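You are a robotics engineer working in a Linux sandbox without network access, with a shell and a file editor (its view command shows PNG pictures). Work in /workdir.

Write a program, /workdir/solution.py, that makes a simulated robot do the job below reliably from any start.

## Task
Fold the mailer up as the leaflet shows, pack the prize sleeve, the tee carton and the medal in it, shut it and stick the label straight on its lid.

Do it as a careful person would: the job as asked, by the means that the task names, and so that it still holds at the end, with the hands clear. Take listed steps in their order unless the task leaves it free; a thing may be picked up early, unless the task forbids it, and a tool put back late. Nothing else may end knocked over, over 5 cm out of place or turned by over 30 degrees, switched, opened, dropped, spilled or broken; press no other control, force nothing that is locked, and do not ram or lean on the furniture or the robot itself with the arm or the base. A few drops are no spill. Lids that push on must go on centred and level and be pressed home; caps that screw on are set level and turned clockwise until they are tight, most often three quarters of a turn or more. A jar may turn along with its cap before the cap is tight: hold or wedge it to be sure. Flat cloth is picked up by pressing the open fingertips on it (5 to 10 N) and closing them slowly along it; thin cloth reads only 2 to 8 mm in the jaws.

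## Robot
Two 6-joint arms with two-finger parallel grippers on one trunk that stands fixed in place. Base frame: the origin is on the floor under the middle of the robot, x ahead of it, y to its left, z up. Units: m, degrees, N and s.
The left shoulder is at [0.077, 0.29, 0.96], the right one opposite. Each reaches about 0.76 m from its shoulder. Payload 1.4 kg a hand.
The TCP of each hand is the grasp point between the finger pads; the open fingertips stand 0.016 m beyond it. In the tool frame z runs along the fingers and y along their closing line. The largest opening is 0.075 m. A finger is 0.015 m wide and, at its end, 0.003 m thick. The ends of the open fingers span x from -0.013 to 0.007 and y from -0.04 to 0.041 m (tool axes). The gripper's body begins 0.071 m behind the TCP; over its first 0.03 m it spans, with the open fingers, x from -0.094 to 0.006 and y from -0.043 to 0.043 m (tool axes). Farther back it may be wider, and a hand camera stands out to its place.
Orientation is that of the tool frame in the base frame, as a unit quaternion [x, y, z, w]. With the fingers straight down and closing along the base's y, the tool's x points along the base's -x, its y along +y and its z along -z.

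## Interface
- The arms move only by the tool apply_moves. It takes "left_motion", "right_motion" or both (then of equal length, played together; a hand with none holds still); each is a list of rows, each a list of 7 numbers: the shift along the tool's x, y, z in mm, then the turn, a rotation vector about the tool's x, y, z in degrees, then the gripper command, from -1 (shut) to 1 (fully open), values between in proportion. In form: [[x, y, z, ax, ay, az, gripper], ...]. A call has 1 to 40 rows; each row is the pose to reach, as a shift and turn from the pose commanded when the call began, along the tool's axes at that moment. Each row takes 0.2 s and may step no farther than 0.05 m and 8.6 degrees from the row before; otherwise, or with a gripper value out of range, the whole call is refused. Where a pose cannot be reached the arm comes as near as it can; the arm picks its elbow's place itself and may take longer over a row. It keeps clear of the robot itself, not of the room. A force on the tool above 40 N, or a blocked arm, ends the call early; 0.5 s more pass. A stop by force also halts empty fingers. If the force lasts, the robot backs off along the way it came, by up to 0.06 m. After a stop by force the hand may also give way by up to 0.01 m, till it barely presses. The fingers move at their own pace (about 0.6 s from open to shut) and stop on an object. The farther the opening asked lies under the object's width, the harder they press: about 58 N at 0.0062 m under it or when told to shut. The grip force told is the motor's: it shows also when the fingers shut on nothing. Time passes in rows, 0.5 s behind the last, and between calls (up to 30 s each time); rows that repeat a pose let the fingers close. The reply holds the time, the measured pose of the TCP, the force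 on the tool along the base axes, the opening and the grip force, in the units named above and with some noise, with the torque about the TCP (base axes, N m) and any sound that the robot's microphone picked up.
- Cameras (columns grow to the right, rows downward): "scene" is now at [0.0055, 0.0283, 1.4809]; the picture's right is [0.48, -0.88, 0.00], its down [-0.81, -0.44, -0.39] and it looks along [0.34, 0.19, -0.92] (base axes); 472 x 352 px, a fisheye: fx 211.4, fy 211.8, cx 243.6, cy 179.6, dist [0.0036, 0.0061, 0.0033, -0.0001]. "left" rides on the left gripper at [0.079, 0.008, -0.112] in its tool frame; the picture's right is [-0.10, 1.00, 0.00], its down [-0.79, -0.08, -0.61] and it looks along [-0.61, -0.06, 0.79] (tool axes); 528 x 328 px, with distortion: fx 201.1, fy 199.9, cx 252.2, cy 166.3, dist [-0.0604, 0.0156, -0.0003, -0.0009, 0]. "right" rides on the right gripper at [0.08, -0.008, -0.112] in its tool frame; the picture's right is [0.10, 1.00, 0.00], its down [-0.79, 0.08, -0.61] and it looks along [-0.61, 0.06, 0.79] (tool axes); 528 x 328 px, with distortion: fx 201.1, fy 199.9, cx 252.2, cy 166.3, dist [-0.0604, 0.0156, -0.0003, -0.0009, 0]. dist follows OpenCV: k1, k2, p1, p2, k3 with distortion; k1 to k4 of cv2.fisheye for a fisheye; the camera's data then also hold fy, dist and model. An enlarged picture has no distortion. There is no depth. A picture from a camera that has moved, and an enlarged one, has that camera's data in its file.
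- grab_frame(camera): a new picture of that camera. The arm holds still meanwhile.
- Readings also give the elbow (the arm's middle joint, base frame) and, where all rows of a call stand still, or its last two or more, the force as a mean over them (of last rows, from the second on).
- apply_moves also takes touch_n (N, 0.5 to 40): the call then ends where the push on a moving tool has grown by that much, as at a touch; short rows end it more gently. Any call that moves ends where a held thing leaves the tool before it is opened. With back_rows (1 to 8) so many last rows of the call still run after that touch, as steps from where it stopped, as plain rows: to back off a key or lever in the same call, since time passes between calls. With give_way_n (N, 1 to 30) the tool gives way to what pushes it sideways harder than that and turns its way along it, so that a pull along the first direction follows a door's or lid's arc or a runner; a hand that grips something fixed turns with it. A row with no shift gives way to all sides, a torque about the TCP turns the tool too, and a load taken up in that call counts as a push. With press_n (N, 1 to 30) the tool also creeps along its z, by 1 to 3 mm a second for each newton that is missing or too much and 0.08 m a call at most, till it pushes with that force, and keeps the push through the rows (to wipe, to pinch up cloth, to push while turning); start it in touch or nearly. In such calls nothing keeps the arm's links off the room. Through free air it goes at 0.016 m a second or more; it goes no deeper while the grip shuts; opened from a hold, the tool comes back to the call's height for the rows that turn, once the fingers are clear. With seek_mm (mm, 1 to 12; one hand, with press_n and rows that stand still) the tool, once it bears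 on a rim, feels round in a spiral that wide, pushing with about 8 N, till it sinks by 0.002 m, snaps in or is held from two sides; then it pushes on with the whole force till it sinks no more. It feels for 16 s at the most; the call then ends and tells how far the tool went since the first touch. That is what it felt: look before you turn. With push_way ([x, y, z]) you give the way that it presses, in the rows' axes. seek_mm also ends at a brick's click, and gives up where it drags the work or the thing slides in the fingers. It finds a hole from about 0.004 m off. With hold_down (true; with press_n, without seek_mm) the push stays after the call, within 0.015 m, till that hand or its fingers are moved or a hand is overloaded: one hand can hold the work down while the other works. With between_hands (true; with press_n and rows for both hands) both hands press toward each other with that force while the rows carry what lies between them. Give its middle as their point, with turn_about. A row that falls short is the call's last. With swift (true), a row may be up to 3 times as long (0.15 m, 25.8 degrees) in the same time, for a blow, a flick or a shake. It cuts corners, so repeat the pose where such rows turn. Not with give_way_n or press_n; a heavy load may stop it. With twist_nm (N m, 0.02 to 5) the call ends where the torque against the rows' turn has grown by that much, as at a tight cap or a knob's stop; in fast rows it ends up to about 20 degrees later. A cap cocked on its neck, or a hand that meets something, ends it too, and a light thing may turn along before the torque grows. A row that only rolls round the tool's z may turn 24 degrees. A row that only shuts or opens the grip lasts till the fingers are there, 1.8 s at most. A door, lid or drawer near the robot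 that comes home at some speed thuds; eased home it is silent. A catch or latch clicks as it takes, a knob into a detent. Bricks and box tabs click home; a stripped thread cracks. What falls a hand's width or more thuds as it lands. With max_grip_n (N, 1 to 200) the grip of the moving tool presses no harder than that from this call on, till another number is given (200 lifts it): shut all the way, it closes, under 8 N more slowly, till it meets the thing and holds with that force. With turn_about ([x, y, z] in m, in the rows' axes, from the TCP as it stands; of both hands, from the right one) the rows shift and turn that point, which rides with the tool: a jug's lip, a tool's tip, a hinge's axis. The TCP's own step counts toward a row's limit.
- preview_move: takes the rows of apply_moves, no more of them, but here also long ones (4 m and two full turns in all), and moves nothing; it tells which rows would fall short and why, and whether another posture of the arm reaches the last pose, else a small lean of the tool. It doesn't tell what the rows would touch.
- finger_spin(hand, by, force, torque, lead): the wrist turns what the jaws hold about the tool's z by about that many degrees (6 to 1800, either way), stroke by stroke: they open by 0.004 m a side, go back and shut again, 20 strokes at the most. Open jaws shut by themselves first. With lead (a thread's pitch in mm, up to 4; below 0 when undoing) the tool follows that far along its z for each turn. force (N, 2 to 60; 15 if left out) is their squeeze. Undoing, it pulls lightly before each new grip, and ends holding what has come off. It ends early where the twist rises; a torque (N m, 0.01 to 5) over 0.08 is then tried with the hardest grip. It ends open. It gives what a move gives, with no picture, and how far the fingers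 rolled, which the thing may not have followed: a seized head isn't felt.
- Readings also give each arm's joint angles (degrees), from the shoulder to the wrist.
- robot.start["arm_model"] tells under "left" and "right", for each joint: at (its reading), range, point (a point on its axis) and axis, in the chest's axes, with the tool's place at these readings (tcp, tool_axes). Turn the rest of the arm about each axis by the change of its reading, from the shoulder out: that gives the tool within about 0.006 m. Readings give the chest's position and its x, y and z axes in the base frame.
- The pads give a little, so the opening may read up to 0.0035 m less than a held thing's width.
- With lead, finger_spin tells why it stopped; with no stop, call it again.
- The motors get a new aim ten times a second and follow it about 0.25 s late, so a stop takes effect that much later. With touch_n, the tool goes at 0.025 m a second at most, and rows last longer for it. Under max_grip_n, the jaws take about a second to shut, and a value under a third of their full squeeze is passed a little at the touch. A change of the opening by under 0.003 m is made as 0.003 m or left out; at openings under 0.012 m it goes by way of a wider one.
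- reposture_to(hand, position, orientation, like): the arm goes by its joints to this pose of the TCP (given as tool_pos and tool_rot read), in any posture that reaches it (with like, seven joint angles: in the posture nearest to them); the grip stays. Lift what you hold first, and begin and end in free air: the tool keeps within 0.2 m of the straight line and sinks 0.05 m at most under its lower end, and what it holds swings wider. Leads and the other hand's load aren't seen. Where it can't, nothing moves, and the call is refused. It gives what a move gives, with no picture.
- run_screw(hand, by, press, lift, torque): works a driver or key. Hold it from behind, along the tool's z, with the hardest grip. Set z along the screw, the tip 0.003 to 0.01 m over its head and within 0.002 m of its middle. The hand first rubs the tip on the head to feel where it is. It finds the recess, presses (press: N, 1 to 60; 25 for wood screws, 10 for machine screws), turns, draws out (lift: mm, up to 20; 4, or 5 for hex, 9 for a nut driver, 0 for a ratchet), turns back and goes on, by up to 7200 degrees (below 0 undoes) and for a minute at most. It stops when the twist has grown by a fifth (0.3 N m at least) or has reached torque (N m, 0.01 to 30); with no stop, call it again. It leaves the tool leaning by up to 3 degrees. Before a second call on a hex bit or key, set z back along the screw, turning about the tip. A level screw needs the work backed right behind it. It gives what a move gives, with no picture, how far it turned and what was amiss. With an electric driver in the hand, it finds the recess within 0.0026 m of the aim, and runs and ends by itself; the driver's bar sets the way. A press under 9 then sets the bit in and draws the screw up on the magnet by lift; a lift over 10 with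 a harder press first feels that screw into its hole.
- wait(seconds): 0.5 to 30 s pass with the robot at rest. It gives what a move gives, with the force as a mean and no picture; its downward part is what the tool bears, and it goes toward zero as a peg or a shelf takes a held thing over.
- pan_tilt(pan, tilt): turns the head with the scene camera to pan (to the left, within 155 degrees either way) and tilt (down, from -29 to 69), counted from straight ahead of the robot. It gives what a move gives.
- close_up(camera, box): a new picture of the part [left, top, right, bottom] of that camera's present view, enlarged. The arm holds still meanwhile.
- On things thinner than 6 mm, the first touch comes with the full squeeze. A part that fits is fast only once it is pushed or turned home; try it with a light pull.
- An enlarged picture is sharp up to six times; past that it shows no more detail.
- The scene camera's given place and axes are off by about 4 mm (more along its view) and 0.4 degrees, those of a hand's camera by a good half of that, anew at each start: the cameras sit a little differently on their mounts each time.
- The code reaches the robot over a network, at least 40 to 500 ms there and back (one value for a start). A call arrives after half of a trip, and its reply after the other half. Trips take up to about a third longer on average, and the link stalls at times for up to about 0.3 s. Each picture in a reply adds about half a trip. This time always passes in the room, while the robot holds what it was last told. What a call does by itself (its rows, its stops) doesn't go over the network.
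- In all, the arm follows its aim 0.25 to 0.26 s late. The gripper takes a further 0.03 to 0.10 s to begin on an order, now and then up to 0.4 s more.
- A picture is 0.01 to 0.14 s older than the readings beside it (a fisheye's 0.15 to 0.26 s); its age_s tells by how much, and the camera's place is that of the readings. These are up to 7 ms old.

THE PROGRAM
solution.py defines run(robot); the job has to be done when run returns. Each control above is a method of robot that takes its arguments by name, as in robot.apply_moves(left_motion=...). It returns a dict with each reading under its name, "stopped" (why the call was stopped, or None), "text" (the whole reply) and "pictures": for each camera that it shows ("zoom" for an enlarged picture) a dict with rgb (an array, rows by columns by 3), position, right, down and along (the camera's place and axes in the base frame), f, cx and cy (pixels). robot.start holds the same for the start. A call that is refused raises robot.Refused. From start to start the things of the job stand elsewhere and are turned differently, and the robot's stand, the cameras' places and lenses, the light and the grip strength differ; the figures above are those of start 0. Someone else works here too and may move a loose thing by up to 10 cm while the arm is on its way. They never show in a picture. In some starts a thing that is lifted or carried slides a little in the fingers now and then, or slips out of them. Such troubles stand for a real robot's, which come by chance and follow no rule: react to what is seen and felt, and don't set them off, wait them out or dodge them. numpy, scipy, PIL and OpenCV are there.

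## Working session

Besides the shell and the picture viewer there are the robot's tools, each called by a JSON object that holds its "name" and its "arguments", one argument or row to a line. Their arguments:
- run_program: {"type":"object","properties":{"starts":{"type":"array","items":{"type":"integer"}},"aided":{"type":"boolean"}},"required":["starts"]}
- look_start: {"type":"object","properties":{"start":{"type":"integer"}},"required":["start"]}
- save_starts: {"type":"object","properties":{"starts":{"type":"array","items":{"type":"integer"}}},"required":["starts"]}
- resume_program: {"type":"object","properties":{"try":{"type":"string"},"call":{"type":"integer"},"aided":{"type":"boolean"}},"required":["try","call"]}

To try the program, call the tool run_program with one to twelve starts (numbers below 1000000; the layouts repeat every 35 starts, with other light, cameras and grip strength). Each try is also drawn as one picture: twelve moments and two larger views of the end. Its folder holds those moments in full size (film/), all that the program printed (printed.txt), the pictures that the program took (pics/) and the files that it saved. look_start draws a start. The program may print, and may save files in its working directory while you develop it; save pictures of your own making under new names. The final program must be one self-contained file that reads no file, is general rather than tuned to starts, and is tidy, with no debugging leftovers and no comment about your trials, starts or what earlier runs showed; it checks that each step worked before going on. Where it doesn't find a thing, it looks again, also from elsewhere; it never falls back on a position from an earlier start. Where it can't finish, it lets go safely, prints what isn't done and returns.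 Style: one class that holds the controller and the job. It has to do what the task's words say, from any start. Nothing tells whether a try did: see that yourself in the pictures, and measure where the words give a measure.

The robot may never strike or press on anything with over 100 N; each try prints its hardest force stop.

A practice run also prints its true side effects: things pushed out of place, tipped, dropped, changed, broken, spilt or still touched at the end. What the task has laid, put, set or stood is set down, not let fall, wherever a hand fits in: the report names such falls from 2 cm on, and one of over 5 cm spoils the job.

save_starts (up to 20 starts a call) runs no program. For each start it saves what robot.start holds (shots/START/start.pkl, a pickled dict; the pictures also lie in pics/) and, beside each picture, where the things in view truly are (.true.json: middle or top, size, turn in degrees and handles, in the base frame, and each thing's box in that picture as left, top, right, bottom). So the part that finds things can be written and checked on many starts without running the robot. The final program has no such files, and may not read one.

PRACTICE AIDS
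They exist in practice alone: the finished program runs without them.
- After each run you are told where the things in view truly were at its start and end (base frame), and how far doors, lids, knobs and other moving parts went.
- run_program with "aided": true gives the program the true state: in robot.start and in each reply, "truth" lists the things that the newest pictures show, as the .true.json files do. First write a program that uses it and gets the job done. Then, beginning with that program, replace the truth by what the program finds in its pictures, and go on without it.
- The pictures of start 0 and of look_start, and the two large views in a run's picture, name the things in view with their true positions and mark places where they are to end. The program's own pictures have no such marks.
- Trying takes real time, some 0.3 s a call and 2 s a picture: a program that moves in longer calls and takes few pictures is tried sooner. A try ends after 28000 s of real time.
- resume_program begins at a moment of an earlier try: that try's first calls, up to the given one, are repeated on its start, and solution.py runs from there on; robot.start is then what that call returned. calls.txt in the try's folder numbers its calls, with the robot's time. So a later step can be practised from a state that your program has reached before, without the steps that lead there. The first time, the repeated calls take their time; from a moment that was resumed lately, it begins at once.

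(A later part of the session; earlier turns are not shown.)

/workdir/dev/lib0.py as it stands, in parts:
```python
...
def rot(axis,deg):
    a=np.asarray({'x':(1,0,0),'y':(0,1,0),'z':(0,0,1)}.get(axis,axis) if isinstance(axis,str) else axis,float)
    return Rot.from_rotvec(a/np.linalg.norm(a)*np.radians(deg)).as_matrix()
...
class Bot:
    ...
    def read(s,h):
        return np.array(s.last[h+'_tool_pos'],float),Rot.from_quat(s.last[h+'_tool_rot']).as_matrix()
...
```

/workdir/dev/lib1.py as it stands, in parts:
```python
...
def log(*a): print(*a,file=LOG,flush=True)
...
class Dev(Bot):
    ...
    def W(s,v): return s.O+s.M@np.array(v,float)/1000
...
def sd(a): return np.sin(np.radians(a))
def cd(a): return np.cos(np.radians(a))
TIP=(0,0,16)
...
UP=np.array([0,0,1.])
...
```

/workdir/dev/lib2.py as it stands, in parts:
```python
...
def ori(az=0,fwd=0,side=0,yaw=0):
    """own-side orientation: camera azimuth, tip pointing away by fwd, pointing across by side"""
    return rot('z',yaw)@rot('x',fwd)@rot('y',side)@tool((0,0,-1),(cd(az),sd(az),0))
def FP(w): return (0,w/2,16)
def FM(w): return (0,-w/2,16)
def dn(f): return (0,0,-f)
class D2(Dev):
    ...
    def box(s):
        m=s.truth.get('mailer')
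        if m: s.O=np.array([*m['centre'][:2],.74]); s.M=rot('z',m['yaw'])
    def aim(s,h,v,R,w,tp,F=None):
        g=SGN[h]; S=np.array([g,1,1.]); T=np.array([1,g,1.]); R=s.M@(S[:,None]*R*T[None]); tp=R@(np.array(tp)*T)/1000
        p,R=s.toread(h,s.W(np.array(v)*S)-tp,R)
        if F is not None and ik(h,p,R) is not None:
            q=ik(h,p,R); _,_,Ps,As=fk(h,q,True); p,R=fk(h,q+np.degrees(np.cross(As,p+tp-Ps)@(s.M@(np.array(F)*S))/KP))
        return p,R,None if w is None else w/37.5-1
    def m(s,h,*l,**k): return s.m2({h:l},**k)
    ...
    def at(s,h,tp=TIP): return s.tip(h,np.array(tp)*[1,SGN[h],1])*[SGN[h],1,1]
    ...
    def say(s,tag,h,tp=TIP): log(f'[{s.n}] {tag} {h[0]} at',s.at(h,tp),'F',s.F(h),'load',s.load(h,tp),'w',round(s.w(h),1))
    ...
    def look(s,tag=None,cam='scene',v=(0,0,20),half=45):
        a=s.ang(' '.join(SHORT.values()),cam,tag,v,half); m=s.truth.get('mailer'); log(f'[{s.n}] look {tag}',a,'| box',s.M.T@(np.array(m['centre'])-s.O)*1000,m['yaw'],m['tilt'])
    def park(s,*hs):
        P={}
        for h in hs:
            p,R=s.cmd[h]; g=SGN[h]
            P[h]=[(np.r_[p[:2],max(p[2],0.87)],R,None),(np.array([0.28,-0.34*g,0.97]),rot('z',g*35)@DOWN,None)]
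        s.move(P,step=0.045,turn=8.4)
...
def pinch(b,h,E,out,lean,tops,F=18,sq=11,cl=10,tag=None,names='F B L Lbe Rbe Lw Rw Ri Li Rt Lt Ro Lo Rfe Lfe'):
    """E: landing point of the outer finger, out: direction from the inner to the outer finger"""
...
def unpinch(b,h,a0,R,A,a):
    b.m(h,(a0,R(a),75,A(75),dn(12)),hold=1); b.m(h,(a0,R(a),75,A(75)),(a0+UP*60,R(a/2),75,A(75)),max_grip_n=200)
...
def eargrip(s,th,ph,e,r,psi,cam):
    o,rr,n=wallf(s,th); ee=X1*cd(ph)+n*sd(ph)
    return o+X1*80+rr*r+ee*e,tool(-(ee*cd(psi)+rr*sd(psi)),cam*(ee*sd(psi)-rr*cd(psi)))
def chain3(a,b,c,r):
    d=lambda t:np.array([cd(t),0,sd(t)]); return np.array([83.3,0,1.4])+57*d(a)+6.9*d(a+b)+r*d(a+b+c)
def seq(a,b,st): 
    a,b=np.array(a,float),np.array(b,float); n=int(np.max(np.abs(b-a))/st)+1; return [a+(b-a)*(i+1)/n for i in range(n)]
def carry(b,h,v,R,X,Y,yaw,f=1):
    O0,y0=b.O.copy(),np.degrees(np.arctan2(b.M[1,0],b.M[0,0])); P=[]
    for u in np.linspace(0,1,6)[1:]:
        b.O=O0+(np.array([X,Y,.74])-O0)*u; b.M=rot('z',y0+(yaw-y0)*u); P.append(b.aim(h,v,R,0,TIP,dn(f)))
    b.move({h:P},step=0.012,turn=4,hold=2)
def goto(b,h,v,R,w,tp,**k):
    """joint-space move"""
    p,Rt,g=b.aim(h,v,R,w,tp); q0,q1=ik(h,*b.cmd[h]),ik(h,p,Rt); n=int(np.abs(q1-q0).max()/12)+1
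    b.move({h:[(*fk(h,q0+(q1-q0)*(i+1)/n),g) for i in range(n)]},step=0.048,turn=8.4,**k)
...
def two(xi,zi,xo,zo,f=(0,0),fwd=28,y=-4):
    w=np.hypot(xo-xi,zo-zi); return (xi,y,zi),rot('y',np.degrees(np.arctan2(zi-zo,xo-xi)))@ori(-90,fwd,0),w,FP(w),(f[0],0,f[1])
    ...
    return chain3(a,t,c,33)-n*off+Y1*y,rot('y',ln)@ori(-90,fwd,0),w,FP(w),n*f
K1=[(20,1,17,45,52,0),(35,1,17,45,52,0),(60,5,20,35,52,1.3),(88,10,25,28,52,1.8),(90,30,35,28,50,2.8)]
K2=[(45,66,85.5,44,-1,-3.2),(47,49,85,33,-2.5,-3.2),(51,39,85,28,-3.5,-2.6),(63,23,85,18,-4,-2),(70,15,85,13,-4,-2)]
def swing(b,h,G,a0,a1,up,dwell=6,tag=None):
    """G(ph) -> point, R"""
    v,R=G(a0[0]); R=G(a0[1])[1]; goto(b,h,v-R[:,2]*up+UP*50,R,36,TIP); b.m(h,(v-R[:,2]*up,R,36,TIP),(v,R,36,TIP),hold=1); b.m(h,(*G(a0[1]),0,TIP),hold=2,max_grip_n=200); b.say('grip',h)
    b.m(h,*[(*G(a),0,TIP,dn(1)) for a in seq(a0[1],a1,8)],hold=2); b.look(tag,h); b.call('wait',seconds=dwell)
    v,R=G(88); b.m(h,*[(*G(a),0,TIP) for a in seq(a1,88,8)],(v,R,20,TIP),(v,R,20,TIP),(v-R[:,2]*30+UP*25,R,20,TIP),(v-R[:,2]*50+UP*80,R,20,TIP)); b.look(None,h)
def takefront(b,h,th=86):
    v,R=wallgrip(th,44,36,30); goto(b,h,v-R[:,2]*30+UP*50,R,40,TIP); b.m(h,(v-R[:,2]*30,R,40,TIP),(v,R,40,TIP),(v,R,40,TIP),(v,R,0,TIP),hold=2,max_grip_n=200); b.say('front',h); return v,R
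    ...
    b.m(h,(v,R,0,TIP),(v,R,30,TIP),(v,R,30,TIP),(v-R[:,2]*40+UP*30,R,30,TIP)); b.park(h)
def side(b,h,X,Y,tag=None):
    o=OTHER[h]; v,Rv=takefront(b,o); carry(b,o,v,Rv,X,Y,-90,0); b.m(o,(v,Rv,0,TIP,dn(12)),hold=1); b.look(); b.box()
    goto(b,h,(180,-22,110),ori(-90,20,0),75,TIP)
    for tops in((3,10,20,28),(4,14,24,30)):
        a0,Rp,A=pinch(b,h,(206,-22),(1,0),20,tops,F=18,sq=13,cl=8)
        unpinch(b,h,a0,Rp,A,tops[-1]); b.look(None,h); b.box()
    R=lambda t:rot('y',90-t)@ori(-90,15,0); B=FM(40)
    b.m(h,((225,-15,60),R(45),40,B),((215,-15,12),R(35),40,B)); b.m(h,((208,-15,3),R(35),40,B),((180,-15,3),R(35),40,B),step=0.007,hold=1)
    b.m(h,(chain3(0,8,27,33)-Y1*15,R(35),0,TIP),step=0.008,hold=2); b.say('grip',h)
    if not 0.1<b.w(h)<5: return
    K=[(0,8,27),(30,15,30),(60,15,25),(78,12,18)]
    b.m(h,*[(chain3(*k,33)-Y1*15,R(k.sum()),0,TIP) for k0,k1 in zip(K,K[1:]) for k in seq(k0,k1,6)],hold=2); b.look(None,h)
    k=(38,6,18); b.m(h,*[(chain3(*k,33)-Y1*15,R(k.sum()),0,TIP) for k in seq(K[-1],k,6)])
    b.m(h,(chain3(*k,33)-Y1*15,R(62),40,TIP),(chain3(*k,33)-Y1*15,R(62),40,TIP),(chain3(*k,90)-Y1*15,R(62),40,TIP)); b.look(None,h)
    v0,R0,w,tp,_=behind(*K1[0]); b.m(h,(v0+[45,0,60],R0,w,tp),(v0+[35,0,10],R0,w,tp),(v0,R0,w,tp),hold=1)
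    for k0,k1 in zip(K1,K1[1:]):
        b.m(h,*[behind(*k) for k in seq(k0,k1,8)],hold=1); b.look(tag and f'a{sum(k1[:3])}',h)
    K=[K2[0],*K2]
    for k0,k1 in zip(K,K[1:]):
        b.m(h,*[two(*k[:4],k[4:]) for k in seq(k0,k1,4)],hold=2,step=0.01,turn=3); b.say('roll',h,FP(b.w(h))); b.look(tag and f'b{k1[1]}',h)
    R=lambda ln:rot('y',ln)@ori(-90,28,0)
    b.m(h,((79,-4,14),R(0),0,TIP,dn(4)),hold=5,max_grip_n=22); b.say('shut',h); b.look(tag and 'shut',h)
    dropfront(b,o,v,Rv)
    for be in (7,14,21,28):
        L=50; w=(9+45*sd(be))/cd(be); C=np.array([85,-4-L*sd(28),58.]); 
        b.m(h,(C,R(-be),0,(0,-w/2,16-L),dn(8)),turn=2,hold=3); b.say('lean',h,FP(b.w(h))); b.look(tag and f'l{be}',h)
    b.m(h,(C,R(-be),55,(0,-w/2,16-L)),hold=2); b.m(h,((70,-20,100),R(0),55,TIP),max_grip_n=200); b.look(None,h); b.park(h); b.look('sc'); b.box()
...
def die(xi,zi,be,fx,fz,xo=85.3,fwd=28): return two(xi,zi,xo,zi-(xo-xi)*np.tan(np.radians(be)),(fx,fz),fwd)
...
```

```bash
cd /workdir; cat >> dev/lib2.py <<'E'
def roll4(b,h,tag=None):
    def beh(a,t,c,r,ln,w,f):
        T=a+t+c; n=np.array([-sd(T),0,cd(T)]); return chain3(a,t,c,r)-n*np.interp(T,[120,200],[5,1.5])-Y1*4,rot('y',ln)@ori(-90,28,0),w,FP(w),n*f
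    K=[(20,1,15,33,45,52,0),(35,1,15,33,45,52,0),(60,3,16,28,35,48,1.3),(88,8,20,22,28,42,2.2),(90,35,25,20,28,37,4)]
    v0,R0,w,tp,_=beh(*K[0]); b.m(h,(v0+[45,0,60],R0,w,tp),(v0+[35,0,10],R0,w,tp),(v0,R0,w,tp),hold=1)
    b.m(h,*[beh(*k) for k0,k1 in zip(K,K[1:]) for k in seq(k0,k1,8)],hold=1); b.say('up',h,FP(b.w(h))); b.look(tag and 'up',h); b.box()
    K=[(57,72,30,-2,-3),(56,58,27,-2,-5),(54,42,18,-2,-5),(52,26,8,-1,-4),(52,12,0,-1,-3)]
    b.m(h,*[die(*k,xo=87) for k0,k1 in zip(K,K[1:]) for k in seq(k0,k1,4)],hold=2,step=0.01,turn=3); b.say('roll',h,FP(b.w(h))); b.look(tag and 'low',h)
    R=ori(-90,28,0)
    b.m(h,*[((86,-4,11),R,w,FM(w),dn(1)) for w in (30,24,18,13)],hold=1,max_grip_n=15); b.say('close',h,FP(b.w(h))); b.look(tag and 'c13',h)
    b.m(h,((80,-4,11),R,0,TIP),hold=4,max_grip_n=15); b.say('shut',h); b.look(tag and 'shut',h); c=b.at(h)
    b.m(h,((80,-4,11),R,13,TIP),hold=2);  b.look(None,h); b.m(h,((80,-4,11),R,18,TIP),hold=2); b.look(None,h)
    b.m(h,((80,-4,11),R,30,TIP),((80,-4,72),R,30,TIP),((c[0]-2.5,0,72),R,0,TIP),hold=2,max_grip_n=200); b.look(tag and 'over',h)
    for f in (5,10,15):
        b.m(h,((c[0]-2.5,0,59),R,0,TIP,dn(f)),hold=2,step=0.005); b.say('press',h); b.look(tag and f'p{f}',h)
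    b.m(h,((78,0,60),R,0,TIP),((90,-10,110),R,0,TIP)); b.look(None,h)
def side2(b,h,X,Y,first,tag=None):
    o=OTHER[h]
    if first:
        G=lambda th:eargrip(1,th,84,28,28,40,1); v,R=G(76); goto(b,o,v-R[:,2]*30+UP*60,R,30,TIP); b.m(o,(v-R[:,2]*30,R,30,TIP),(v,R,30,TIP),(v,R,30,TIP),(v,R,0,TIP),hold=2,max_grip_n=200); b.say('ear',o)
        v,Rv=G(90); b.m(o,(v,Rv,0,TIP,dn(2)))
    else:
        v,Rv=np.array([80,0,35.]),ori(-90,28,0); goto(b,o,v+UP*70,Rv,36,TIP); b.m(o,(v,Rv,36,TIP),(v,Rv,36,TIP),(v,Rv,0,TIP),hold=4,max_grip_n=25); b.say('wall',o)
    carry(b,o,v,Rv,X,Y,-90,0); b.m(o,(v,Rv,0,TIP,dn(10)),hold=1); b.look(); O,M=b.O,b.M; b.box()
    goto(b,h,(180,-22,110),ori(-90,20,0),75,TIP)
    for tops in((3,10,20,28),(4,14,24,30)):
        a0,Rp,A=pinch(b,h,(206,-22),(1,0),20,tops,F=18,sq=13,cl=8)
        unpinch(b,h,a0,Rp,A,tops[-1]); b.look(None,h); b.box()
    R=lambda t:rot('y',90-t)@ori(-90,15,0); B=FM(40)
    b.m(h,((225,-15,60),R(45),40,B),((215,-15,12),R(35),40,B)); b.m(h,((208,-15,3),R(35),40,B),((180,-15,3),R(35),40,B),step=0.007,hold=1)
    b.m(h,(chain3(0,8,27,33)-Y1*15,R(35),0,TIP),step=0.008,hold=2); b.say('grip',h)
    if not 0.1<b.w(h)<5: return
    K=[(0,8,27),(30,15,30),(60,15,25),(78,12,18)]
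    b.m(h,*[(chain3(*k,33)-Y1*15,R(k.sum()),0,TIP) for k0,k1 in zip(K,K[1:]) for k in seq(k0,k1,6)],hold=2); b.look(None,h)
    k=(38,6,18); b.m(h,*[(chain3(*k,33)-Y1*15,R(k.sum()),0,TIP) for k in seq(K[-1],k,6)])
    b.m(h,(chain3(*k,33)-Y1*15,R(62),40,TIP),(chain3(*k,33)-Y1*15,R(62),40,TIP),(chain3(*k,90)-Y1*15,R(62),40,TIP)); b.look(None,h); b.box()
    roll4(b,h,tag); b.park(h)
    b.O,b.M=O,M; b.m(o,(v,Rv,0,TIP),(v,Rv,26,TIP),(v,Rv,26,TIP),(v-Rv[:,2]*25+UP*50,Rv,26,TIP),max_grip_n=200); b.park(o); b.look('sc'); b.box()
E
cat > dev/e39.py <<'E'
def run(robot):
    b=D2(robot); b.dz={'left':0,'right':-3}; b.look(); b.box()
    side2(b,'left',.41,.04,True,1); side2(b,'right',.41,.06,False,1)
E
dev/mk e39; python3 dev/dry.py 12 .422 .061 -76; grep -E 'NO IK|LIMIT' /tmp/log.txt
```

```text
calls 133 time 191
```

{"name": "resume_program", "arguments": {
  "try": "048_start12",
  "call": 228,
  "aided": true
}}

```text
start 12: the program ran to its end; ended at 653 s after 133 calls; force stops 0; side effects: pz box right side is still touched; pz box right inner is still touched; picture: runs/054_start12/film.png
truly, at the start (base frame, m): mailer middle [0.384, 0.056, 0.741], turned -91.0 degrees; prize sleeve middle [0.609, 0.286, 0.761], turned -170.0 degrees; mailer inside top [0.388, 0.056, 0.743], turned -91.0 degrees; tee carton middle [0.455, 0.383, 0.749], turned 111.0 degrees; medal middle [0.355, -0.209, 0.749], turned -172.0 degrees; label middle [0.602, -0.17, 0.804], turned -97.0 degrees; mailer right front ear middle [0.307, -0.044, 0.741], turned to -0.0 degrees (shut 90.0, open 0.0); mailer right outer wall middle [0.383, -0.056, 0.741], turned to -0.0 degrees (shut 90.0, open 0.0); mailer right wall top middle [0.383, -0.088, 0.741],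 turned to -0.0 degrees (shut 90.0, open 0.0); mailer front wall middle [0.307, 0.057, 0.741], turned to 0.0 degrees (shut 90.0, open 0.0); mailer right inner wall middle [0.382, -0.119, 0.741], turned to -0.0 degrees (shut 90.0, open 0.0); mailer right back ear middle [0.459, -0.046, 0.741], turned to 0.0 degrees (shut 90.0, open 0.0); mailer left front ear middle [0.309, 0.158, 0.741], turned to -0.0 degrees (shut 90.0, open 0.0); mailer back wall middle [0.462, 0.055, 0.741], turned to -0.0 degrees (shut 90.0, open 0.0); mailer left outer wall middle [0.385, 0.168, 0.741], turned to -0.0 degrees (shut 90.0, open 0.0); mailer right lid wing middle [0.537, -0.038, 0.741], turned to 0.0 degrees (shut 90.0, open 0.0)
truly, at the end (base frame, m): mailer middle [0.243, -0.262, 0.94], turned -55.0 degrees; prize sleeve middle [0.525, 0.44, 0.761], turned -160.0 degrees; mailer inside top [0.246, -0.26, 0.94], turned -55.0 degrees; tee carton middle [0.443, 0.406, 0.749], turned 116.0 degrees; medal middle [0.354, -0.207, 0.749], turned 157.0 degrees; label middle [0.602, -0.17, 0.804], turned -97.0 degrees; mailer right front ear middle [0.276, -0.339, 0.974], turned to 89.8 degrees (shut 90.0, open 0.0); mailer right outer wall middle [0.301, -0.324, 0.962], turned to 90.4 degrees (shut 90.0, open 0.0); mailer right inner wall middle [0.299, -0.319, 0.966], turned to 121.7 degrees (shut 90.0, open 0.0); mailer right wall top middle [0.309, -0.316, 0.99], turned to 57.8 degrees (shut 90.0, open 0.0); mailer right back ear middle [0.325, -0.303, 0.951], turned to 89.9 degrees (shut 90.0, open 0.0); mailer front wall middle [0.214, -0.285, 0.986], turned to 84.8 degrees (shut 90.0, open 0.0); mailer back wall middle [0.293, -0.226, 0.945], turned to 77.3 degrees (shut 90.0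, open 0.0); mailer right lid wing middle [0.385, -0.279, 1.001], turned to -1.3 degrees (shut 90.0, open 0.0); mailer lid middle [0.331, -0.204, 1.006], turned to -0.2 degrees (shut 90.0, open 0.0); mailer left front ear middle [0.182, -0.206, 0.983], turned to 82.4 degrees (shut 90.0, open 0.0)
truly, parts that move: mailer right front ear turns from 90 (shut) to 0 (open) degrees: -0 at the start, -0 to 95.3 on the way, 89.8 at the end; mailer right outer wall turns from 90 (shut) to 0 (open) degrees: -0 at the start, -0.1 to 90.5 on the way, 90.4 at the end; mailer right wall top turns from 90 (shut) to 0 (open) degrees: -0 at the start, -0 to 59.2 on the way, 57.8 at the end; mailer front wall turns from 90 (shut) to 0 (open) degrees: 0 at the start, 0 to 86.7 on the way, 84.8 at the end; mailer right inner wall turns from 90 (shut) to 0 (open) degrees: -0 at the start, -0.1 to 130.3 on the way, 121.7 at the end; mailer right back ear turns from 90 (shut) to 0 (open) degrees: 0 at the start, 0 to 90 on the way, 89.9 at the end; mailer left front ear turns from 90 (shut) to 0 (open) degrees: -0 at the start, -0 to 90 on the way, 82.4 at the end; mailer back wall turns from 90 (shut) to 0 (open) degrees: -0 at the start, -0 to 91.7 on the way, 77.3 at the end
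```

```bash
cd /workdir; dev/lg 5 380 | cut -c1-170
```

```text
[2] look None F=85.7 Lfe=83.1 Lbe=81.6 Lw=-14.1 | box [0. 0. 2.] -76.0 0
[4] ear r at [80.7 26.5 36.9] F [ 0.3 -0.9  0.9] load [-0.1  1.2 -1.6] w 1.9
[8] look None F=85.7 B=89.7 Rfe=84.1 Rbe=75.6 | box [-7. 17.  2.] -98.0 0
[21] look None F=85.7 B=89.9 Li=6.7 Lfe=83.0 Rfe=84.0 | box [-0.9 -1.1  2. ] -98.0 0
[33] look None F=85.7 B=90.0 Li=11.8 Lfe=83.0 Rfe=84.0 Rbe=74.8 | box [-1.  -0.1  2. ] -98.0 1
[36] grip l at [177.5 -12.8  22.8] F [-0.5 -0.1  0.4] load [-1.5 -0.7 -1.1] w 2.1
[38] look None Lo=53.6 Lt=13.9 Li=33.8 Lfe=83.2 Lw=-14.1 Ro=5.7 Rfe=95.3 Rbe=78.3 | box [ 2.3 -1.7 12. ] -96.0 6
[41] look None F=85.7 B=90.1 Lt=3.3 Li=15.9 Rfe=84.1 Rbe=75.6 | box [2.  0.3 4. ] -98.0 1
[43] up l at [63.6 -4.2 81.7] F [1.4 0.  2.6] load [-3.5  1.5 -6.2] w 37.9
[44] look up Lo=90.4 Lt=14.5 Li=32.6 Lfe=90.0 Lbe=90.0 Lw=-14.1 Rfe=84.1 Rbe=75.6 | box [ 1.1 -0.9  2. ] -97.0 0
[45] roll l at [48.5 -4.2 13.4] F [ 0.1 -0.4  1.7] load [-0.3  0.6 -3.9] w 35.1
[46] look low Lo=90.1 Lt=97.5 Li=52.1 Lfe=89.6 Lbe=89.6 Rfe=84.1 Rbe=75.6 | box [ 0.1 -1.   2. ] -97.0 0
[47] close l at [64.3 -0.4 13. ] F [0.3 0.2 0.8] load [ 0.6  0.2 -1.1] w 21.7
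[48] look c13 Lo=88.9 Lt=88.8 Li=75.3 Lfe=89.3 Lbe=89.4 Rfe=84.1 Rbe=74.6 | box [-0.1  1.   2. ] -98.0 0
[49] shut l at [76.9  0.1 13.3] F [-0.4 -0.7  0.6] load [ 0.6  0.1 -0. ] w 18.7
[50] look shut F=85.6 Lo=88.9 Lt=81.1 Li=86.7 Lfe=89.3 Lbe=89.4 Rfe=84.1 Rbe=74.5 | box [-0.1  1.   2. ] -98.0 0
[52] look None F=85.6 Lo=88.9 Lt=80.9 Li=87.1 Lfe=89.3 Lbe=89.4 Rfe=84.1 Rbe=74.5 | box [-0.1  1.   2. ] -98.0 0
[54] look None F=85.6 Lo=88.9 Lt=80.6 Li=87.5 Lfe=89.3 Lbe=89.4 Rfe=84.1 Rbe=74.5 | box [-0.1  1.   2. ] -98.0 0
[56] look over Lo=52.7 Lt=55.3 Li=49.3 Lfe=83.2 Lbe=86.7 Lw=-14.1 Rfe=84.1 Rbe=75.2 | box [-1.1  0.9  3. ] -98.0 1
[57] press l at [80.8 -4.2 58.2] F [ 0.3 -0.2  5.2] load [-0.8  0.9 -5.9] w 0.0
[58] look p5 Lo=49.9 Lt=63.4 Li=55.6 Lfe=83.2 Lbe=86.6 Lw=-14.1 Rfe=84.1 Rbe=74.8 | box [0. 0. 1.] -98.0 0
[59] press l at [81.2 -4.7 57.5] F [ 0.1 -0.3  8.3] load [ -0.8   0.9 -10.7] w 0.0
[60] look p10 Lo=49.8 Lt=63.4 Li=55.8 Lfe=83.3 Lbe=86.7 Lw=-14.1 Rfe=84.1 Rbe=74.8 | box [0. 0. 1.] -98.0 0
[61] press l at [81.6 -5.4 56.3] F [-0.1  0.1 12.9] load [ -0.7   0.6 -15.2] w 0.0
[62] look p15 Lo=49.7 Lt=63.4 Li=56.1 Lfe=83.7 Lbe=86.7 Lw=-14.1 Rfe=84.1 Rbe=74.8 | box [0. 0. 1.] -98.0 0
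[64] look None Lt=54.0 Li=48.5 Lfe=83.2 Lw=-14.1 Rfe=84.1 Rbe=74.7 | box [-0.1  1.   2. ] -98.0 0
[68] look sc F=86.7 Lo=49.4 Lt=53.9 Li=48.4 Lfe=83.1 Lbe=81.7 Lw=-14.1 | box [-9. 15.  1.] -99.0 0
[70] wall l at [85.1  7.4 41.3] F [ 0.9 -0.1  0.8] load [-1.   0.3 -1.9] w 2.4
[73] look None F=86.5 B=78.9 Lt=39.8 Li=50.9 Lfe=82.7 Lbe=78.9 Lw=-14.0 | box [57. -6.  3.] -89.0 2
[86] look None Lt=37.3 Li=53.3 Lfe=82.7 Lbe=78.9 Lw=-14.0 Ri=7.3 Rfe=83.7 | box [ 1. -0.  2.] -89.0 0
[98] look None Lt=35.3 Li=55.1 Lfe=82.7 Lbe=78.9 Lw=-14.0 Ri=13.0 Rfe=83.7 | box [ 1. -1.  2.] -89.0 0
[101] grip r at [170.4 -13.   24.8] F [-1.1  0.1  0.4] load [ 2.1 -1.4 -0.2] w 2.1
[103] look None Lo=4.7 Lt=34.8 Li=55.6 Lfe=82.7 Lbe=78.9 Ro=64.7 Rt=6.5 Ri=33.3 Rfe=85.4 Rbe=80.9 | box [0. 0. 8.] -89.0 5
[106] look None Lt=34.5 Li=56.0 Lfe=82.7 Lbe=78.9 Lw=-14.0 Ro=30.6 Ri=23.6 | box [0. 0. 2.] -89.0 0
[108] up r at [60.  -6.7 79.2] F [ 0.9 -1.9  2.1] load [-1.5  0.5 -4.1] w 37.4
[109] look up Lt=34.4 Li=56.0 Lfe=82.7 Lbe=78.9 Ro=90.4 Rt=11.5 Ri=47.5 Rfe=89.9 Rbe=89.9 | box [0. 0. 2.] -89.0 0
[110] roll r at [ 48.5 -11.4  13.2] F [0.1 0.9 2.4] load [-0.6  1.8 -5. ] w 34.7
[111] look low Lt=34.4 Li=56.0 Lfe=82.7 Lbe=78.9 Ro=90.4 Rt=18.5 Ri=130.3 Rfe=90.0 Rbe=89.9 | box [0. 0. 2.] -89.0 0
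[112] close r at [62.3 -9.2 10.8] F [ 0.5 -1.5  1.3] load [ 0.7  1.1 -1.9] w 22.6
[113] look c13 Lo=-2.1 Lt=35.7 Li=56.4 Lfe=82.7 Lbe=78.9 Ro=90.5 Rt=36.1 Ri=126.8 Rfe=90.8 Rbe=89.9 | box [0. 0. 2.] -89.0 1
[114] shut r at [78.6 -8.4 10.1] F [-0.9  1.2 -2.1] load [ 0.2  0.9 -1. ] w 9.2
[115] look shut Lt=34.3 Li=56.4 Lfe=82.7 Lbe=78.9 Ro=90.5 Rt=55.2 Ri=123.4 Rfe=90.0 Rbe=90.0 | box [0. 1. 2.] -88.0 0
[117] look None Lt=34.2 Li=56.4 Lfe=82.7 Lbe=78.9 Ro=90.4 Rt=54.0 Ri=120.5 Rfe=90.0 Rbe=89.9 | box [0. 1. 2.] -88.0 0
[119] look None Lt=34.2 Li=56.4 Lfe=82.7 Lbe=78.9 Ro=90.3 Rt=50.0 Ri=119.6 Rfe=89.7 Rbe=89.8 | box [0. 1. 1.] -88.0 0
[121] look over Lo=-42.1 Lt=54.2 Li=78.4 Lfe=82.6 Lbe=78.9 Ro=90.4 Rt=57.4 Ri=122.0 Rfe=89.8 Rbe=89.8 | box [-1.1 -5.  50. ] -89.0 4
[122] press r at [ 84.4 -16.2  46.9] F [-0.  -0.2  0. ] load [-0.5  0.8 -3.4] w 8.3
[123] look p5 Lo=-32.0 Lt=46.8 Li=75.3 Lfe=82.6 Lbe=78.9 Ro=90.4 Rt=59.1 Ri=120.5 Rfe=89.8 Rbe=89.9 | box [ 4.9 -7.1 39. ] -89.0 3
[124] press r at [ 88.8 -18.4  38.9] F [ 0.6 -1.2  0.9] load [-0.2 -1.1 -3.8] w 8.3
[125] look p10 Lo=-21.0 Lt=33.7 Li=77.6 Lfe=82.6 Lbe=78.9 Ro=90.4 Rt=59.1 Ri=120.4 Rfe=89.8 Rbe=89.9 | box [ 9.9 -8.2 31. ] -89.0 4
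[126] press r at [ 91.1 -23.1  29.1] F [-2.1  2.  -1.3] load [ 0.5 -2.9 -3.8] w 8.3
[127] look p15 Lo=-9.5 Lt=21.6 Li=78.3 Lfe=82.6 Lbe=78.9 Ro=90.4 Rt=59.2 Ri=120.4 Rfe=89.8 Rbe=89.9 | box [ 12.8 -10.2  21. ] -90.0 4
[129] look None Lo=-48.5 Lt=46.6 Li=89.7 Lfe=82.6 Lbe=78.9 Ro=90.4 Rt=58.0 Ri=121.5 Rfe=89.8 Rbe=89.8 | box [18.8 -9.3 67. ] -91.0 6
[133] look sc F=84.8 B=77.3 Lfe=82.4 Ro=90.5 Rt=57.8 Ri=121.7 Rfe=89.8 Rbe=89.9 | box [ 322. -167.  200.] -55.0 23
```

```bash
cd /workdir; python3 - <<'E'
s=open('dev/lib2.py').read()
s=s[:s.index("K1=[(20,1,17")]+s[s.index("def swing("):s.index("def side(b,h")]+'''
def die(xi,zi,be,fx,fz,xo=87,fwd=28): return two(xi,zi,xo,zi-(xo-xi)*np.tan(np.radians(be)),(fx,fz),fwd)
def roll(b,h,tag=None):
    def beh(a,t,c,r,ln,w,f):
        T=a+t+c; n=np.array([-sd(T),0,cd(T)]); return chain3(a,t,c,r)-n*np.interp(T,[120,200],[5,1.5])-Y1*4,rot('y',ln)@ori(-90,28,0),w,FP(w),n*f
    K=[(15,1,15,33,45,52,0),(30,1,15,33,45,52,0),(60,3,16,26,35,46,1.3),(88,8,20,18,30,38,2.2),(90,30,25,15,32,31,3.5)]
    v0,R0,w,tp,_=beh(*K[0]); b.m(h,(v0+[45,0,60],R0,w,tp),(v0+[35,0,10],R0,w,tp),(v0,R0,w,tp),hold=1)
    b.m(h,*[beh(*k) for k0,k1 in zip(K,K[1:]) for k in seq(k0,k1,8)],hold=1); b.say('up',h,FP(b.w(h))); b.look(tag and 'up',h); b.box()
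    K=[(67,72,34,-2,-3),(66,60,30,-2,-7),(65,46,20,-1.5,-8)]
    b.m(h,*[die(*k) for k0,k1 in zip(K,K[1:]) for k in seq(k0,k1,3)],hold=2,step=0.01,turn=3); b.say('mid',h,FP(b.w(h))); b.look(tag and 'mid',h)
    K=[K[-1],(58,30,8,-1,-6),(53,10,-3,-1,-3)]
    b.m(h,*[die(*k) for k0,k1 in zip(K,K[1:]) for k in seq(k0,k1,4)],hold=2,step=0.01,turn=3); b.say('low',h,FP(b.w(h))); b.look(tag and 'low',h)
    R=rot('y',-3)@ori(-90,28,0)
    b.m(h,*[((86,-4,9),R,w,FM(w),dn(1)) for w in (28,22,16,10)],hold=2,max_grip_n=45); b.say('close',h,FP(b.w(h))); b.look(tag and 'c',h)
    b.m(h,((80,-4,9),R,0,TIP),hold=2,max_grip_n=45); b.say('shut',h); b.look(tag and 'shut',h); c=b.at(h); R=ori(-90,28,0)
    b.m(h,((80,-4,11),R,16,TIP),hold=2);  b.look(None,h); b.m(h,((80,-4,11),R,22,TIP),hold=2); b.look(None,h)
    b.m(h,((80,-4,11),R,60,TIP),((80,-4,80),R,60,TIP),hold=1,max_grip_n=200); b.look(tag and 'over',h)
    if b.truth[f'mailer {h} outer wall']['now']<88: return False
    b.m(h,((c[0]-2,0,72),R,0,TIP),hold=2)
    for f in (4,8,14):
        b.m(h,((c[0]-2,0,60),R,0,TIP,dn(f)),hold=2,step=0.005); b.say('press',h); b.look(tag and f'p{f}',h)
    b.m(h,((78,0,60),R,0,TIP),((90,-10,110),R,0,TIP)); b.look(None,h); return True
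def side(b,h,X,Y,first,tag=None):
    o=OTHER[h]; v,Rv=takefront(b,o,88); carry(b,o,v,Rv,X,Y,-90,0); b.m(o,(v,Rv,0,TIP,dn(12)),hold=1); b.look(); b.box()
    goto(b,h,(180,-22,110),ori(-90,20,0),75,TIP)
    for tops in((3,10,20,28),(4,14,24,30)):
        a0,Rp,A=pinch(b,h,(206,-22),(1,0),20,tops,F=18,sq=13,cl=8)
        unpinch(b,h,a0,Rp,A,tops[-1]); b.look(None,h); b.box()
    R=lambda t:rot('y',90-t)@ori(-90,15,0); B=FM(40)
    b.m(h,((225,-15,60),R(45),40,B),((215,-15,12),R(35),40,B)); b.m(h,((208,-15,3),R(35),40,B),((180,-15,3),R(35),40,B),step=0.007,hold=1)
    b.m(h,(chain3(0,8,27,33)-Y1*15,R(35),0,TIP),step=0.008,hold=2); b.say('grip',h)
    if not 0.1<b.w(h)<5: return
    K=[(0,8,27),(30,15,25),(60,12,20),(80,10,15)]
    b.m(h,*[(chain3(*k,33)-Y1*15,R(k.sum()),0,TIP,dn(1.5)) for k0,k1 in zip(K,K[1:]) for k in seq(k0,k1,6)],hold=2); b.look(None,h)
    k=(38,6,16); b.m(h,*[(chain3(*k,33)-Y1*15,R(k.sum()),0,TIP) for k in seq(K[-1],k,6)])
    b.m(h,(chain3(*k,33)-Y1*15,R(62),40,TIP),(chain3(*k,33)-Y1*15,R(62),40,TIP),(chain3(*k,90)-Y1*15,R(62),40,TIP)); b.look(None,h); b.box()
    if first:
        b.m(o,(v,Rv,0,TIP),(v,Rv,30,TIP),(v,Rv,30,TIP),(v-Rv[:,2]*40+UP*60,Rv,30,TIP))
        G=lambda th:eargrip(1,th,82,28,28,40,1); v,R=G(78); goto(b,o,v+UP*70,R,30,TIP); b.m(o,(v-R[:,2]*30,R,30,TIP),(v,R,30,TIP),(v,R,30,TIP),(v,R,0,TIP),hold=2,max_grip_n=200); b.say('ear',o)
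        v,Rv=G(90); b.m(o,(*G(84),0,TIP,dn(4)),(v,Rv,0,TIP,dn(10)),hold=2); b.look(None,o)
    O,M=b.O,b.M; b.box(); ok=roll(b,h,tag); b.park(h)
    b.O,b.M=O,M; b.m(o,(v,Rv,0,TIP),(v,Rv,26,TIP),(v,Rv,26,TIP),(v-Rv[:,2]*25+UP*50,Rv,26,TIP),max_grip_n=200); b.park(o); b.look('sc'); b.box(); return ok
'''
open('dev/lib2.py','w').write(s)
E
cat > dev/e39.py <<'E'
def run(robot):
    b=D2(robot); b.dz={'left':0,'right':-3}; b.look(); b.box()
    side(b,'left',.41,.04,True,1) and side(b,'right',.41,.06,False,1)
E
dev/mk e39; python3 dev/dry.py 12 .422 .061 -76 2>&1 | tail -3; grep -E 'NO IK|LIMIT' /tmp/log.txt
```

```text
  File "<string>", line 419, in side
  File "<string>", line 396, in roll
KeyError: 'mailer left outer wall'
```

{"name": "resume_program", "arguments": {
  "try": "048_start12",
  "call": 228,
  "aided": true
}}

```text
start 12: the program ran to its end; ended at 552 s after 67 calls; force stops 0; side effects: none; picture: runs/055_start12/film.png
truly, at the start (base frame, m): mailer middle [0.384, 0.056, 0.741], turned -91.0 degrees; prize sleeve middle [0.609, 0.286, 0.761], turned -170.0 degrees; mailer inside top [0.388, 0.056, 0.743], turned -91.0 degrees; tee carton middle [0.455, 0.383, 0.749], turned 111.0 degrees; medal middle [0.355, -0.209, 0.749], turned -172.0 degrees; label middle [0.602, -0.17, 0.804], turned -97.0 degrees; mailer right front ear middle [0.307, -0.044, 0.741], turned to -0.0 degrees (shut 90.0, open 0.0); mailer right outer wall middle [0.383, -0.056, 0.741], turned to -0.0 degrees (shut 90.0, open 0.0); mailer right wall top middle [0.383, -0.088, 0.741], turned to -0.0 degrees (shut 90.0, open 0.0); mailer front wall middle [0.307, 0.057, 0.741], turned to 0.0 degrees (shut 90.0, open 0.0); mailer right inner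 wall middle [0.382, -0.119, 0.741], turned to -0.0 degrees (shut 90.0, open 0.0); mailer right back ear middle [0.459, -0.046, 0.741], turned to 0.0 degrees (shut 90.0, open 0.0); mailer left front ear middle [0.309, 0.158, 0.741], turned to -0.0 degrees (shut 90.0, open 0.0); mailer back wall middle [0.462, 0.055, 0.741], turned to -0.0 degrees (shut 90.0, open 0.0); mailer left outer wall middle [0.385, 0.168, 0.741], turned to -0.0 degrees (shut 90.0, open 0.0); mailer right lid wing middle [0.537, -0.038, 0.741], turned to 0.0 degrees (shut 90.0, open 0.0)
truly, at the end (base frame, m): mailer middle [0.461, 0.071, 0.741], turned -97.0 degrees; prize sleeve middle [0.525, 0.44, 0.761], turned -160.0 degrees; mailer inside top [0.465, 0.07, 0.743], turned -97.0 degrees; tee carton middle [0.443, 0.406, 0.749], turned 116.0 degrees; medal middle [0.355, -0.209, 0.749], turned -172.0 degrees; label middle [0.602, -0.17, 0.804], turned -97.0 degrees; mailer left wall top middle [0.477, 0.188, 0.789], turned to 54.8 degrees (shut 90.0, open 0.0); mailer left inner wall middle [0.473, 0.161, 0.798], turned to 61.5 degrees (shut 90.0, open 0.0); mailer left front ear middle [0.442, 0.156, 0.77], turned to 83.1 degrees (shut 90.0, open 0.0); mailer left outer wall middle [0.475, 0.171, 0.764], turned to 50.4 degrees (shut 90.0, open 0.0); mailer right inner wall middle [0.439, -0.103, 0.742], turned to 0.3 degrees (shut 90.0, open 0.0); mailer front wall middle [0.411, 0.077, 0.77], turned to 85.8 degrees (shut 90.0, open 0.0); mailer left back ear middle [0.508, 0.148, 0.773], turned to 81.6 degrees (shut 90.0, open 0.0); mailer left lid wing middle [0.555, 0.151, 0.841], turned to -14.0 degrees (shut 90.0, open 0.0); mailer right wall top middle [0.443, -0.072, 0.742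], turned to 0.3 degrees (shut 90.0, open 0.0); mailer right outer wall middle [0.447, -0.041, 0.742], turned to 0.2 degrees (shut 90.0, open 0.0)
truly, parts that move: mailer right front ear turns from 90 (shut) to 0 (open) degrees: -0 at the start, -0 to 84.1 on the way, 83.9 at the end; mailer right outer wall turns from 90 (shut) to 0 (open) degrees: -0 at the start, -0 to 0.8 on the way, 0.2 at the end; mailer right wall top turns from 90 (shut) to 0 (open) degrees: -0 at the start, -0 to 0.3 on the way, 0.3 at the end; mailer front wall turns from 90 (shut) to 0 (open) degrees: 0 at the start, 0 to 87.2 on the way, 85.8 at the end; mailer right inner wall turns from 90 (shut) to 0 (open) degrees: -0 at the start, -0 to 0.3 on the way, 0.3 at the end; mailer right back ear turns from 90 (shut) to 0 (open) degrees: 0 at the start, 0 to 81.5 on the way, 78.4 at the end; mailer left front ear turns from 90 (shut) to 0 (open) degrees: -0 at the start, -0 to 90 on the way, 83.1 at the end; mailer back wall turns from 90 (shut) to 0 (open) degrees: -0 at the start, -0 to 87.4 on the way, 74.3 at the end
```

```bash
cd /workdir; dev/lg 5 380 | sed 's/ [LR][fb]e=[0-9.]*//g; s/ Lw=-14..//' | cut -c1-170
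```

```text
[2] look None F=85.7 | box [0. 0. 2.] -76.0 0
[4] front r at [ 43.2 -49.2  41.3] F [-0.   0.6  1.4] load [-0.2  0.1 -1.6] w 2.4
[7] look None F=86.4 B=75.0 | box [-4.  7.  2.] -89.0 0
[20] look None F=86.4 B=75.0 Li=7.4 | box [0. 0. 2.] -89.0 0
[32] look None F=86.3 Li=13.0 | box [-1.  0.  2.] -89.0 0
[35] grip l at [175.8 -11.8  21.5] F [-0.8  0.2  0.2] load [-0.5 -1.  -0.4] w 2.2
[37] look None F=86.3 Lo=78.2 Lt=5.7 Li=21.2 | box [0. 1. 2.] -90.0 0
[40] look None F=86.2 B=75.0 Lo=37.5 Li=14.0 | box [-1.  0.  2.] -89.0 0
[43] ear r at [83.4 25.4 36.4] F [ 0.7 -0.3  0.2] load [-0.3  1.3 -1.8] w 1.9
[45] look None F=85.8 B=87.0 Li=14.0 | box [-4.9  6.1  2. ] -91.0 1
[47] up l at [73.  -5.8 76.1] F [ 1.2 -1.9  2.6] load [-4.1  1.6 -5.1] w 29.8
[48] look up Lo=90.4 Lt=10.3 Li=26.4 | box [ 2. -1.  1.] -90.0 0
[49] mid l at [63.6 -4.8 45.7] F [-0.8  0.7  4.6] load [-1.1 -0.1 -8.1] w 24.1
[50] look mid Lo=90.1 Lt=96.9 Li=33.5 | box [0. 0. 1.] -90.0 0
[51] low l at [51.  -5.3  9.6] F [-0.1 -0.9  1.8] load [-0.3  0.3 -2.5] w 33.4
[52] look low F=85.8 Lo=90.0 Lt=98.3 Li=55.4 | box [0. 0. 2.] -90.0 0
   ! stopped in row 5 (left hand): the held thing left the tool; the commanded pose is now the measured one
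[54] close l at [73.4 -2.5 10.2] F [-2.1  0.9  1.9] load [ 0.4  0.3 -1.4] w 9.5
[55] look c Lo=90.4 Lt=69.2 Li=110.8 | box [2. 2. 2.] -90.0 0
[56] shut l at [77.3 -2.8 10.8] F [0.1 0.4 0.6] load [ 0.4  0.3 -0.4] w 8.9
[57] look shut Lo=90.4 Lt=68.7 Li=111.3 | box [2. 2. 2.] -91.0 0
[59] look None Lo=89.4 Lt=72.0 Li=102.0 | box [1. 2. 2.] -91.0 0
[61] look None Lo=89.4 Lt=71.8 Li=102.0 | box [1. 2. 2.] -91.0 0
[63] look over Lo=51.6 Lt=55.3 Li=62.3 | box [0. 3. 1.] -92.0 0
[67] look sc F=85.8 Lo=50.4 Lt=54.8 Li=61.5 | box [-24.2  44.4   1. ] -97.0 0
```

```bash
cd /workdir; grep -il click runs/*/log.txt runs/*/printed.txt 2>/dev/null; f=$(grep -il click runs/*/log.txt | tail -1); grep -i -B8 -A8 click $f | sed 's/ [LR][fb]e=[0-9.]*//g' | cut -c1-190; sed -n '/^def roll(/,$p' dev/lib2.py | head -0; grep -n "56 \|57 \|58 " runs/055_start12/calls.txt | tail -5; sed -n '283,290p' runs/055_start12/calls.txt
```

```text
runs/044_start12/log.txt
[ 59.2 115.2  19. ]
[17] look l7 F=84.3 Lo=90.5 Lt=58.9 Li=120.7 Ro=0.1 Rt=1.5 Ri=0.0-0.5 | box [-0.2  3.   2. ] -95.0 0
[18] lean l at [74.7  3.5 12.9] F [ 4.4 -2.6  7.9] load [ 1.4  1.5 -7.8] w 13.2
[ 28.2 130.4  20. ]
[19] look l14 F=84.4 Lo=90.5 Lt=65.2 Li=114.6 Ro=1.2 Rt=1.5 Ri=0.0-0.5 | box [-0.3  5.   3. ] -95.0 1
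[20] lean l at [74.5  3.6 12.1] F [ 6.3 -2.3  9.7] load [ 1.3  2.1 -7.7] w 18.4
[  3.9 141.1  19. ]
[21] look l21 F=84.5 Lo=90.5 Lt=78.4 Li=102.0 Ro=1.6 Rt=1.5 Ri=0.0-0.5 | box [-0.3  5.   4. ] -95.0 2
   ! heard: click
[22] lean l at [74.6  3.4  9.8] F [ 5.3 -2.  10.8] load [ 1.2  2.2 -6.9] w 23.8
[  1.6 151.3  18. ]
[23] look l28 F=84.7 Lo=90.5 Lt=82.7 Li=97.8 Ro=1.7 Rt=1.5 Ri=0.0-0.5 | box [-0.3  5.   4. ] -95.0 2
[25] look open F=87.9 Lo=89.5 Lt=81.1 Li=98.1 Ro=-0.1 Rt=1.5 Ri=0.0-0.5 | box [-0.3  5.   2. ] -95.0 0
[27] look up F=88.0 Lo=89.5 Lt=81.1 Li=98.1 Ro=-0.1 Rt=1.5 Ri=0.0-0.5 | box [-0.3  5.   2. ] -95.0 0
[29] look sc F=88.2 B=0.0 L=0.0 Li=98.1 Ro=-0.1 Rt=1.5 Ri=0.0-0.5 Rw=1.4 | box [-0.3  5.   2. ] -95.0 0
157:157 279.1 s grab_frame
158:158 281.3 s apply_moves
256:256 491.7 s apply_moves
257:257 493.3 s apply_moves
258:258 494.4 s apply_moves
283 538.0 s grab_frame
284 539.4 s apply_moves
285 539.5 s grab_frame
286 540.9 s apply_moves
287 541.0 s grab_frame
288 542.6 s apply_moves
289 542.7 s grab_frame
290 544.7 s apply_moves
```

```bash
cd /workdir; cat > dev/e40.py <<'E'
def run(robot):
    b=D2(robot); b.dz={'left':0,'right':-3}; h='left'; b.look(None,h); b.box(); b.M=rot('z',-90); b.O=b.W((-2,-2,0))
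    R=lambda ln:rot('y',ln)@ori(-90,28,0); b.cmd[h]=b.aim(h,(80,-4,9),R(-3),0,TIP)[:2]; b.grip[h]=-1
    for g in (10,4,1):
        b.m(h,((80,-4,9),R(-3),0,TIP),hold=8,max_grip_n=g); log(g,b.last[h+'_finger_force'],b.w(h)); b.look(None,h)
    b.m(h,((80,-4,9),R(0),0,TIP,dn(3)),hold=3,max_grip_n=8); log(b.last[h+'_finger_force'],b.w(h)); b.look(None,h)
    for be in (5,10,15,20):
        w=(9+48*sd(be))/cd(be); b.m(h,((75.5,-4,9),R(-be),0,FP(w),(1,0,-5)),hold=3,turn=2); b.say('lean',h,FP(b.w(h))); b.look(f'l{be}',h)
    b.m(h,((75,-4,9),R(-be),45,FP(w)),hold=3); b.look(None,h)
E
dev/mk e40
```

```text
(no output)
```

{"name": "resume_program", "arguments": {
  "try": "055_start12",
  "call": 285,
  "aided": true
}}

```text
start 12: the program ran to its end; ended at 560 s after 19 calls; force stops 0; side effects: pz box right back ear is still touched; picture: runs/056_start12/film.png
truly, at the start (base frame, m): mailer middle [0.384, 0.056, 0.741], turned -91.0 degrees; prize sleeve middle [0.609, 0.286, 0.761], turned -170.0 degrees; mailer inside top [0.388, 0.056, 0.743], turned -91.0 degrees; tee carton middle [0.455, 0.383, 0.749], turned 111.0 degrees; medal middle [0.355, -0.209, 0.749], turned -172.0 degrees; label middle [0.602, -0.17, 0.804], turned -97.0 degrees; mailer right front ear middle [0.307, -0.044, 0.741], turned to -0.0 degrees (shut 90.0, open 0.0); mailer right outer wall middle [0.383, -0.056, 0.741], turned to -0.0 degrees (shut 90.0, open 0.0); mailer right wall top middle [0.383, -0.088, 0.741], turned to -0.0 degrees (shut 90.0, open 0.0); mailer front wall middle [0.307, 0.057, 0.741], turned to 0.0 degrees (shut 90.0, open 0.0); mailer right inner wall middle [0.382, -0.119, 0.741], turned to -0.0 degrees (shut 90.0, open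 0.0); mailer right back ear middle [0.459, -0.046, 0.741], turned to 0.0 degrees (shut 90.0, open 0.0); mailer left front ear middle [0.309, 0.158, 0.741], turned to -0.0 degrees (shut 90.0, open 0.0); mailer back wall middle [0.462, 0.055, 0.741], turned to -0.0 degrees (shut 90.0, open 0.0); mailer left outer wall middle [0.385, 0.168, 0.741], turned to -0.0 degrees (shut 90.0, open 0.0); mailer right lid wing middle [0.537, -0.038, 0.741], turned to 0.0 degrees (shut 90.0, open 0.0)
truly, at the end (base frame, m): mailer middle [0.423, 0.047, 0.742], turned -90.0 degrees; prize sleeve middle [0.525, 0.44, 0.761], turned -160.0 degrees; mailer inside top [0.427, 0.047, 0.743], turned -90.0 degrees; tee carton middle [0.443, 0.406, 0.749], turned 116.0 degrees; medal middle [0.355, -0.209, 0.749], turned -172.0 degrees; label middle [0.602, -0.17, 0.804], turned -97.0 degrees; mailer left front ear middle [0.395, 0.127, 0.769], turned to 89.4 degrees (shut 90.0, open 0.0); mailer left outer wall middle [0.424, 0.13, 0.77], turned to 89.6 degrees (shut 90.0, open 0.0); mailer left inner wall middle [0.423, 0.123, 0.772], turned to 98.4 degrees (shut 90.0, open 0.0); mailer right back ear middle [0.452, -0.037, 0.769], turned to 80.3 degrees (shut 90.0, open 0.0); mailer left wall top middle [0.424, 0.127, 0.799], turned to 80.8 degrees (shut 90.0, open 0.0); mailer right front ear middle [0.394, -0.035, 0.769], turned to 84.0 degrees (shut 90.0, open 0.0); mailer right outer wall middle [0.422, -0.065, 0.742], turned to 0.8 degrees (shut 90.0, open 0.0); mailer right wall top middle [0.422, -0.097, 0.743], turned to 0.0 degrees (shut 90.0, open 0.0); mailer right lid wing middle [0.477, -0.046, 0.846], turned to -1.4 degrees (shut 90.0, open 0.0); mailer front wall middle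 [0.373, 0.047, 0.77], turned to 88.2 degrees (shut 90.0, open 0.0)
truly, parts that move: mailer right front ear turns from 90 (shut) to 0 (open) degrees: -0 at the start, -0 to 84.1 on the way, 84 at the end; mailer right outer wall turns from 90 (shut) to 0 (open) degrees: -0 at the start, -0 to 0.8 on the way, 0.8 at the end; mailer right wall top turns from 90 (shut) to 0 (open) degrees: -0 at the start, -0 to -0 on the way, 0 at the end; mailer front wall turns from 90 (shut) to 0 (open) degrees: 0 at the start, 0 to 88.2 on the way, 88.2 at the end; mailer right inner wall turns from 90 (shut) to 0 (open) degrees: -0 at the start, -0 to 0.1 on the way, 0.1 at the end; mailer right back ear turns from 90 (shut) to 0 (open) degrees: 0 at the start, 0 to 80.4 on the way, 80.3 at the end; mailer left front ear turns from 90 (shut) to 0 (open) degrees: -0 at the start, -0 to 90 on the way, 89.4 at the end; mailer back wall turns from 90 (shut) to 0 (open) degrees: -0 at the start, -0 to 87.3 on the way, 87.3 at the end
```

```bash
cd /workdir; dev/lg 5 380 | sed 's/ [LR][fb]e=[0-9.]*//g; s/ Lw=-14..//' | cut -c1-170
```

```text
[1] look None F=85.8 Lo=90.4 Lt=68.7 Li=111.3 | box [0. 0. 2.] -91.0 0
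10 42.5 8.9
[3] look None F=85.8 Lo=90.4 Lt=68.7 Li=111.3 | box [3. 2. 2.] -91.0 0
4 42.1 8.9
[5] look None F=85.8 Lo=90.4 Lt=68.7 Li=111.3 | box [3. 2. 2.] -91.0 0
1 42.0 8.7
[7] look None F=85.8 Lo=90.4 Lt=68.7 Li=111.3 | box [3. 1. 2.] -90.0 0
41.1 8.5
[9] look None F=85.8 Lo=90.1 Lt=67.0 Li=113.0 | box [2. 1. 2.] -90.0 0
[10] lean l at [73.7 -3.6  9.4] F [ 0.2 -0.7  3.8] load [ 1.9 -0.2 -3.6] w 9.5
[11] look l5 F=85.8 Lo=90.4 Lt=70.7 Li=109.4 | box [2. 1. 1.] -91.0 0
[12] lean l at [72.7 -4.6  8.7] F [ 0.7 -0.1  4.2] load [ 2.3 -0.5 -2.4] w 12.4
[13] look l10 F=85.8 Lo=90.4 Lt=78.1 Li=102.3 | box [2. 1. 2.] -90.0 0
   ! heard: click
[14] lean l at [73.  -4.1  8.1] F [ 0.  -0.9  1.4] load [ 2.1 -0.7 -1.3] w 16.3
[15] look l15 F=85.9 Lo=90.4 Lt=80.4 Li=100.0 | box [2. 1. 2.] -91.0 0
[16] lean l at [72.2 -5.   6.7] F [ 0.1 -0.9  3.3] load [ 2.1 -0.7 -0.7] w 20.6
[17] look l20 F=86.0 Lo=90.4 Lt=81.1 Li=99.3 | box [2. 1. 2.] -90.0 0
[19] look None F=88.2 Lo=89.6 Lt=80.8 Li=98.4 | box [2. 1. 2.] -90.0 0
```

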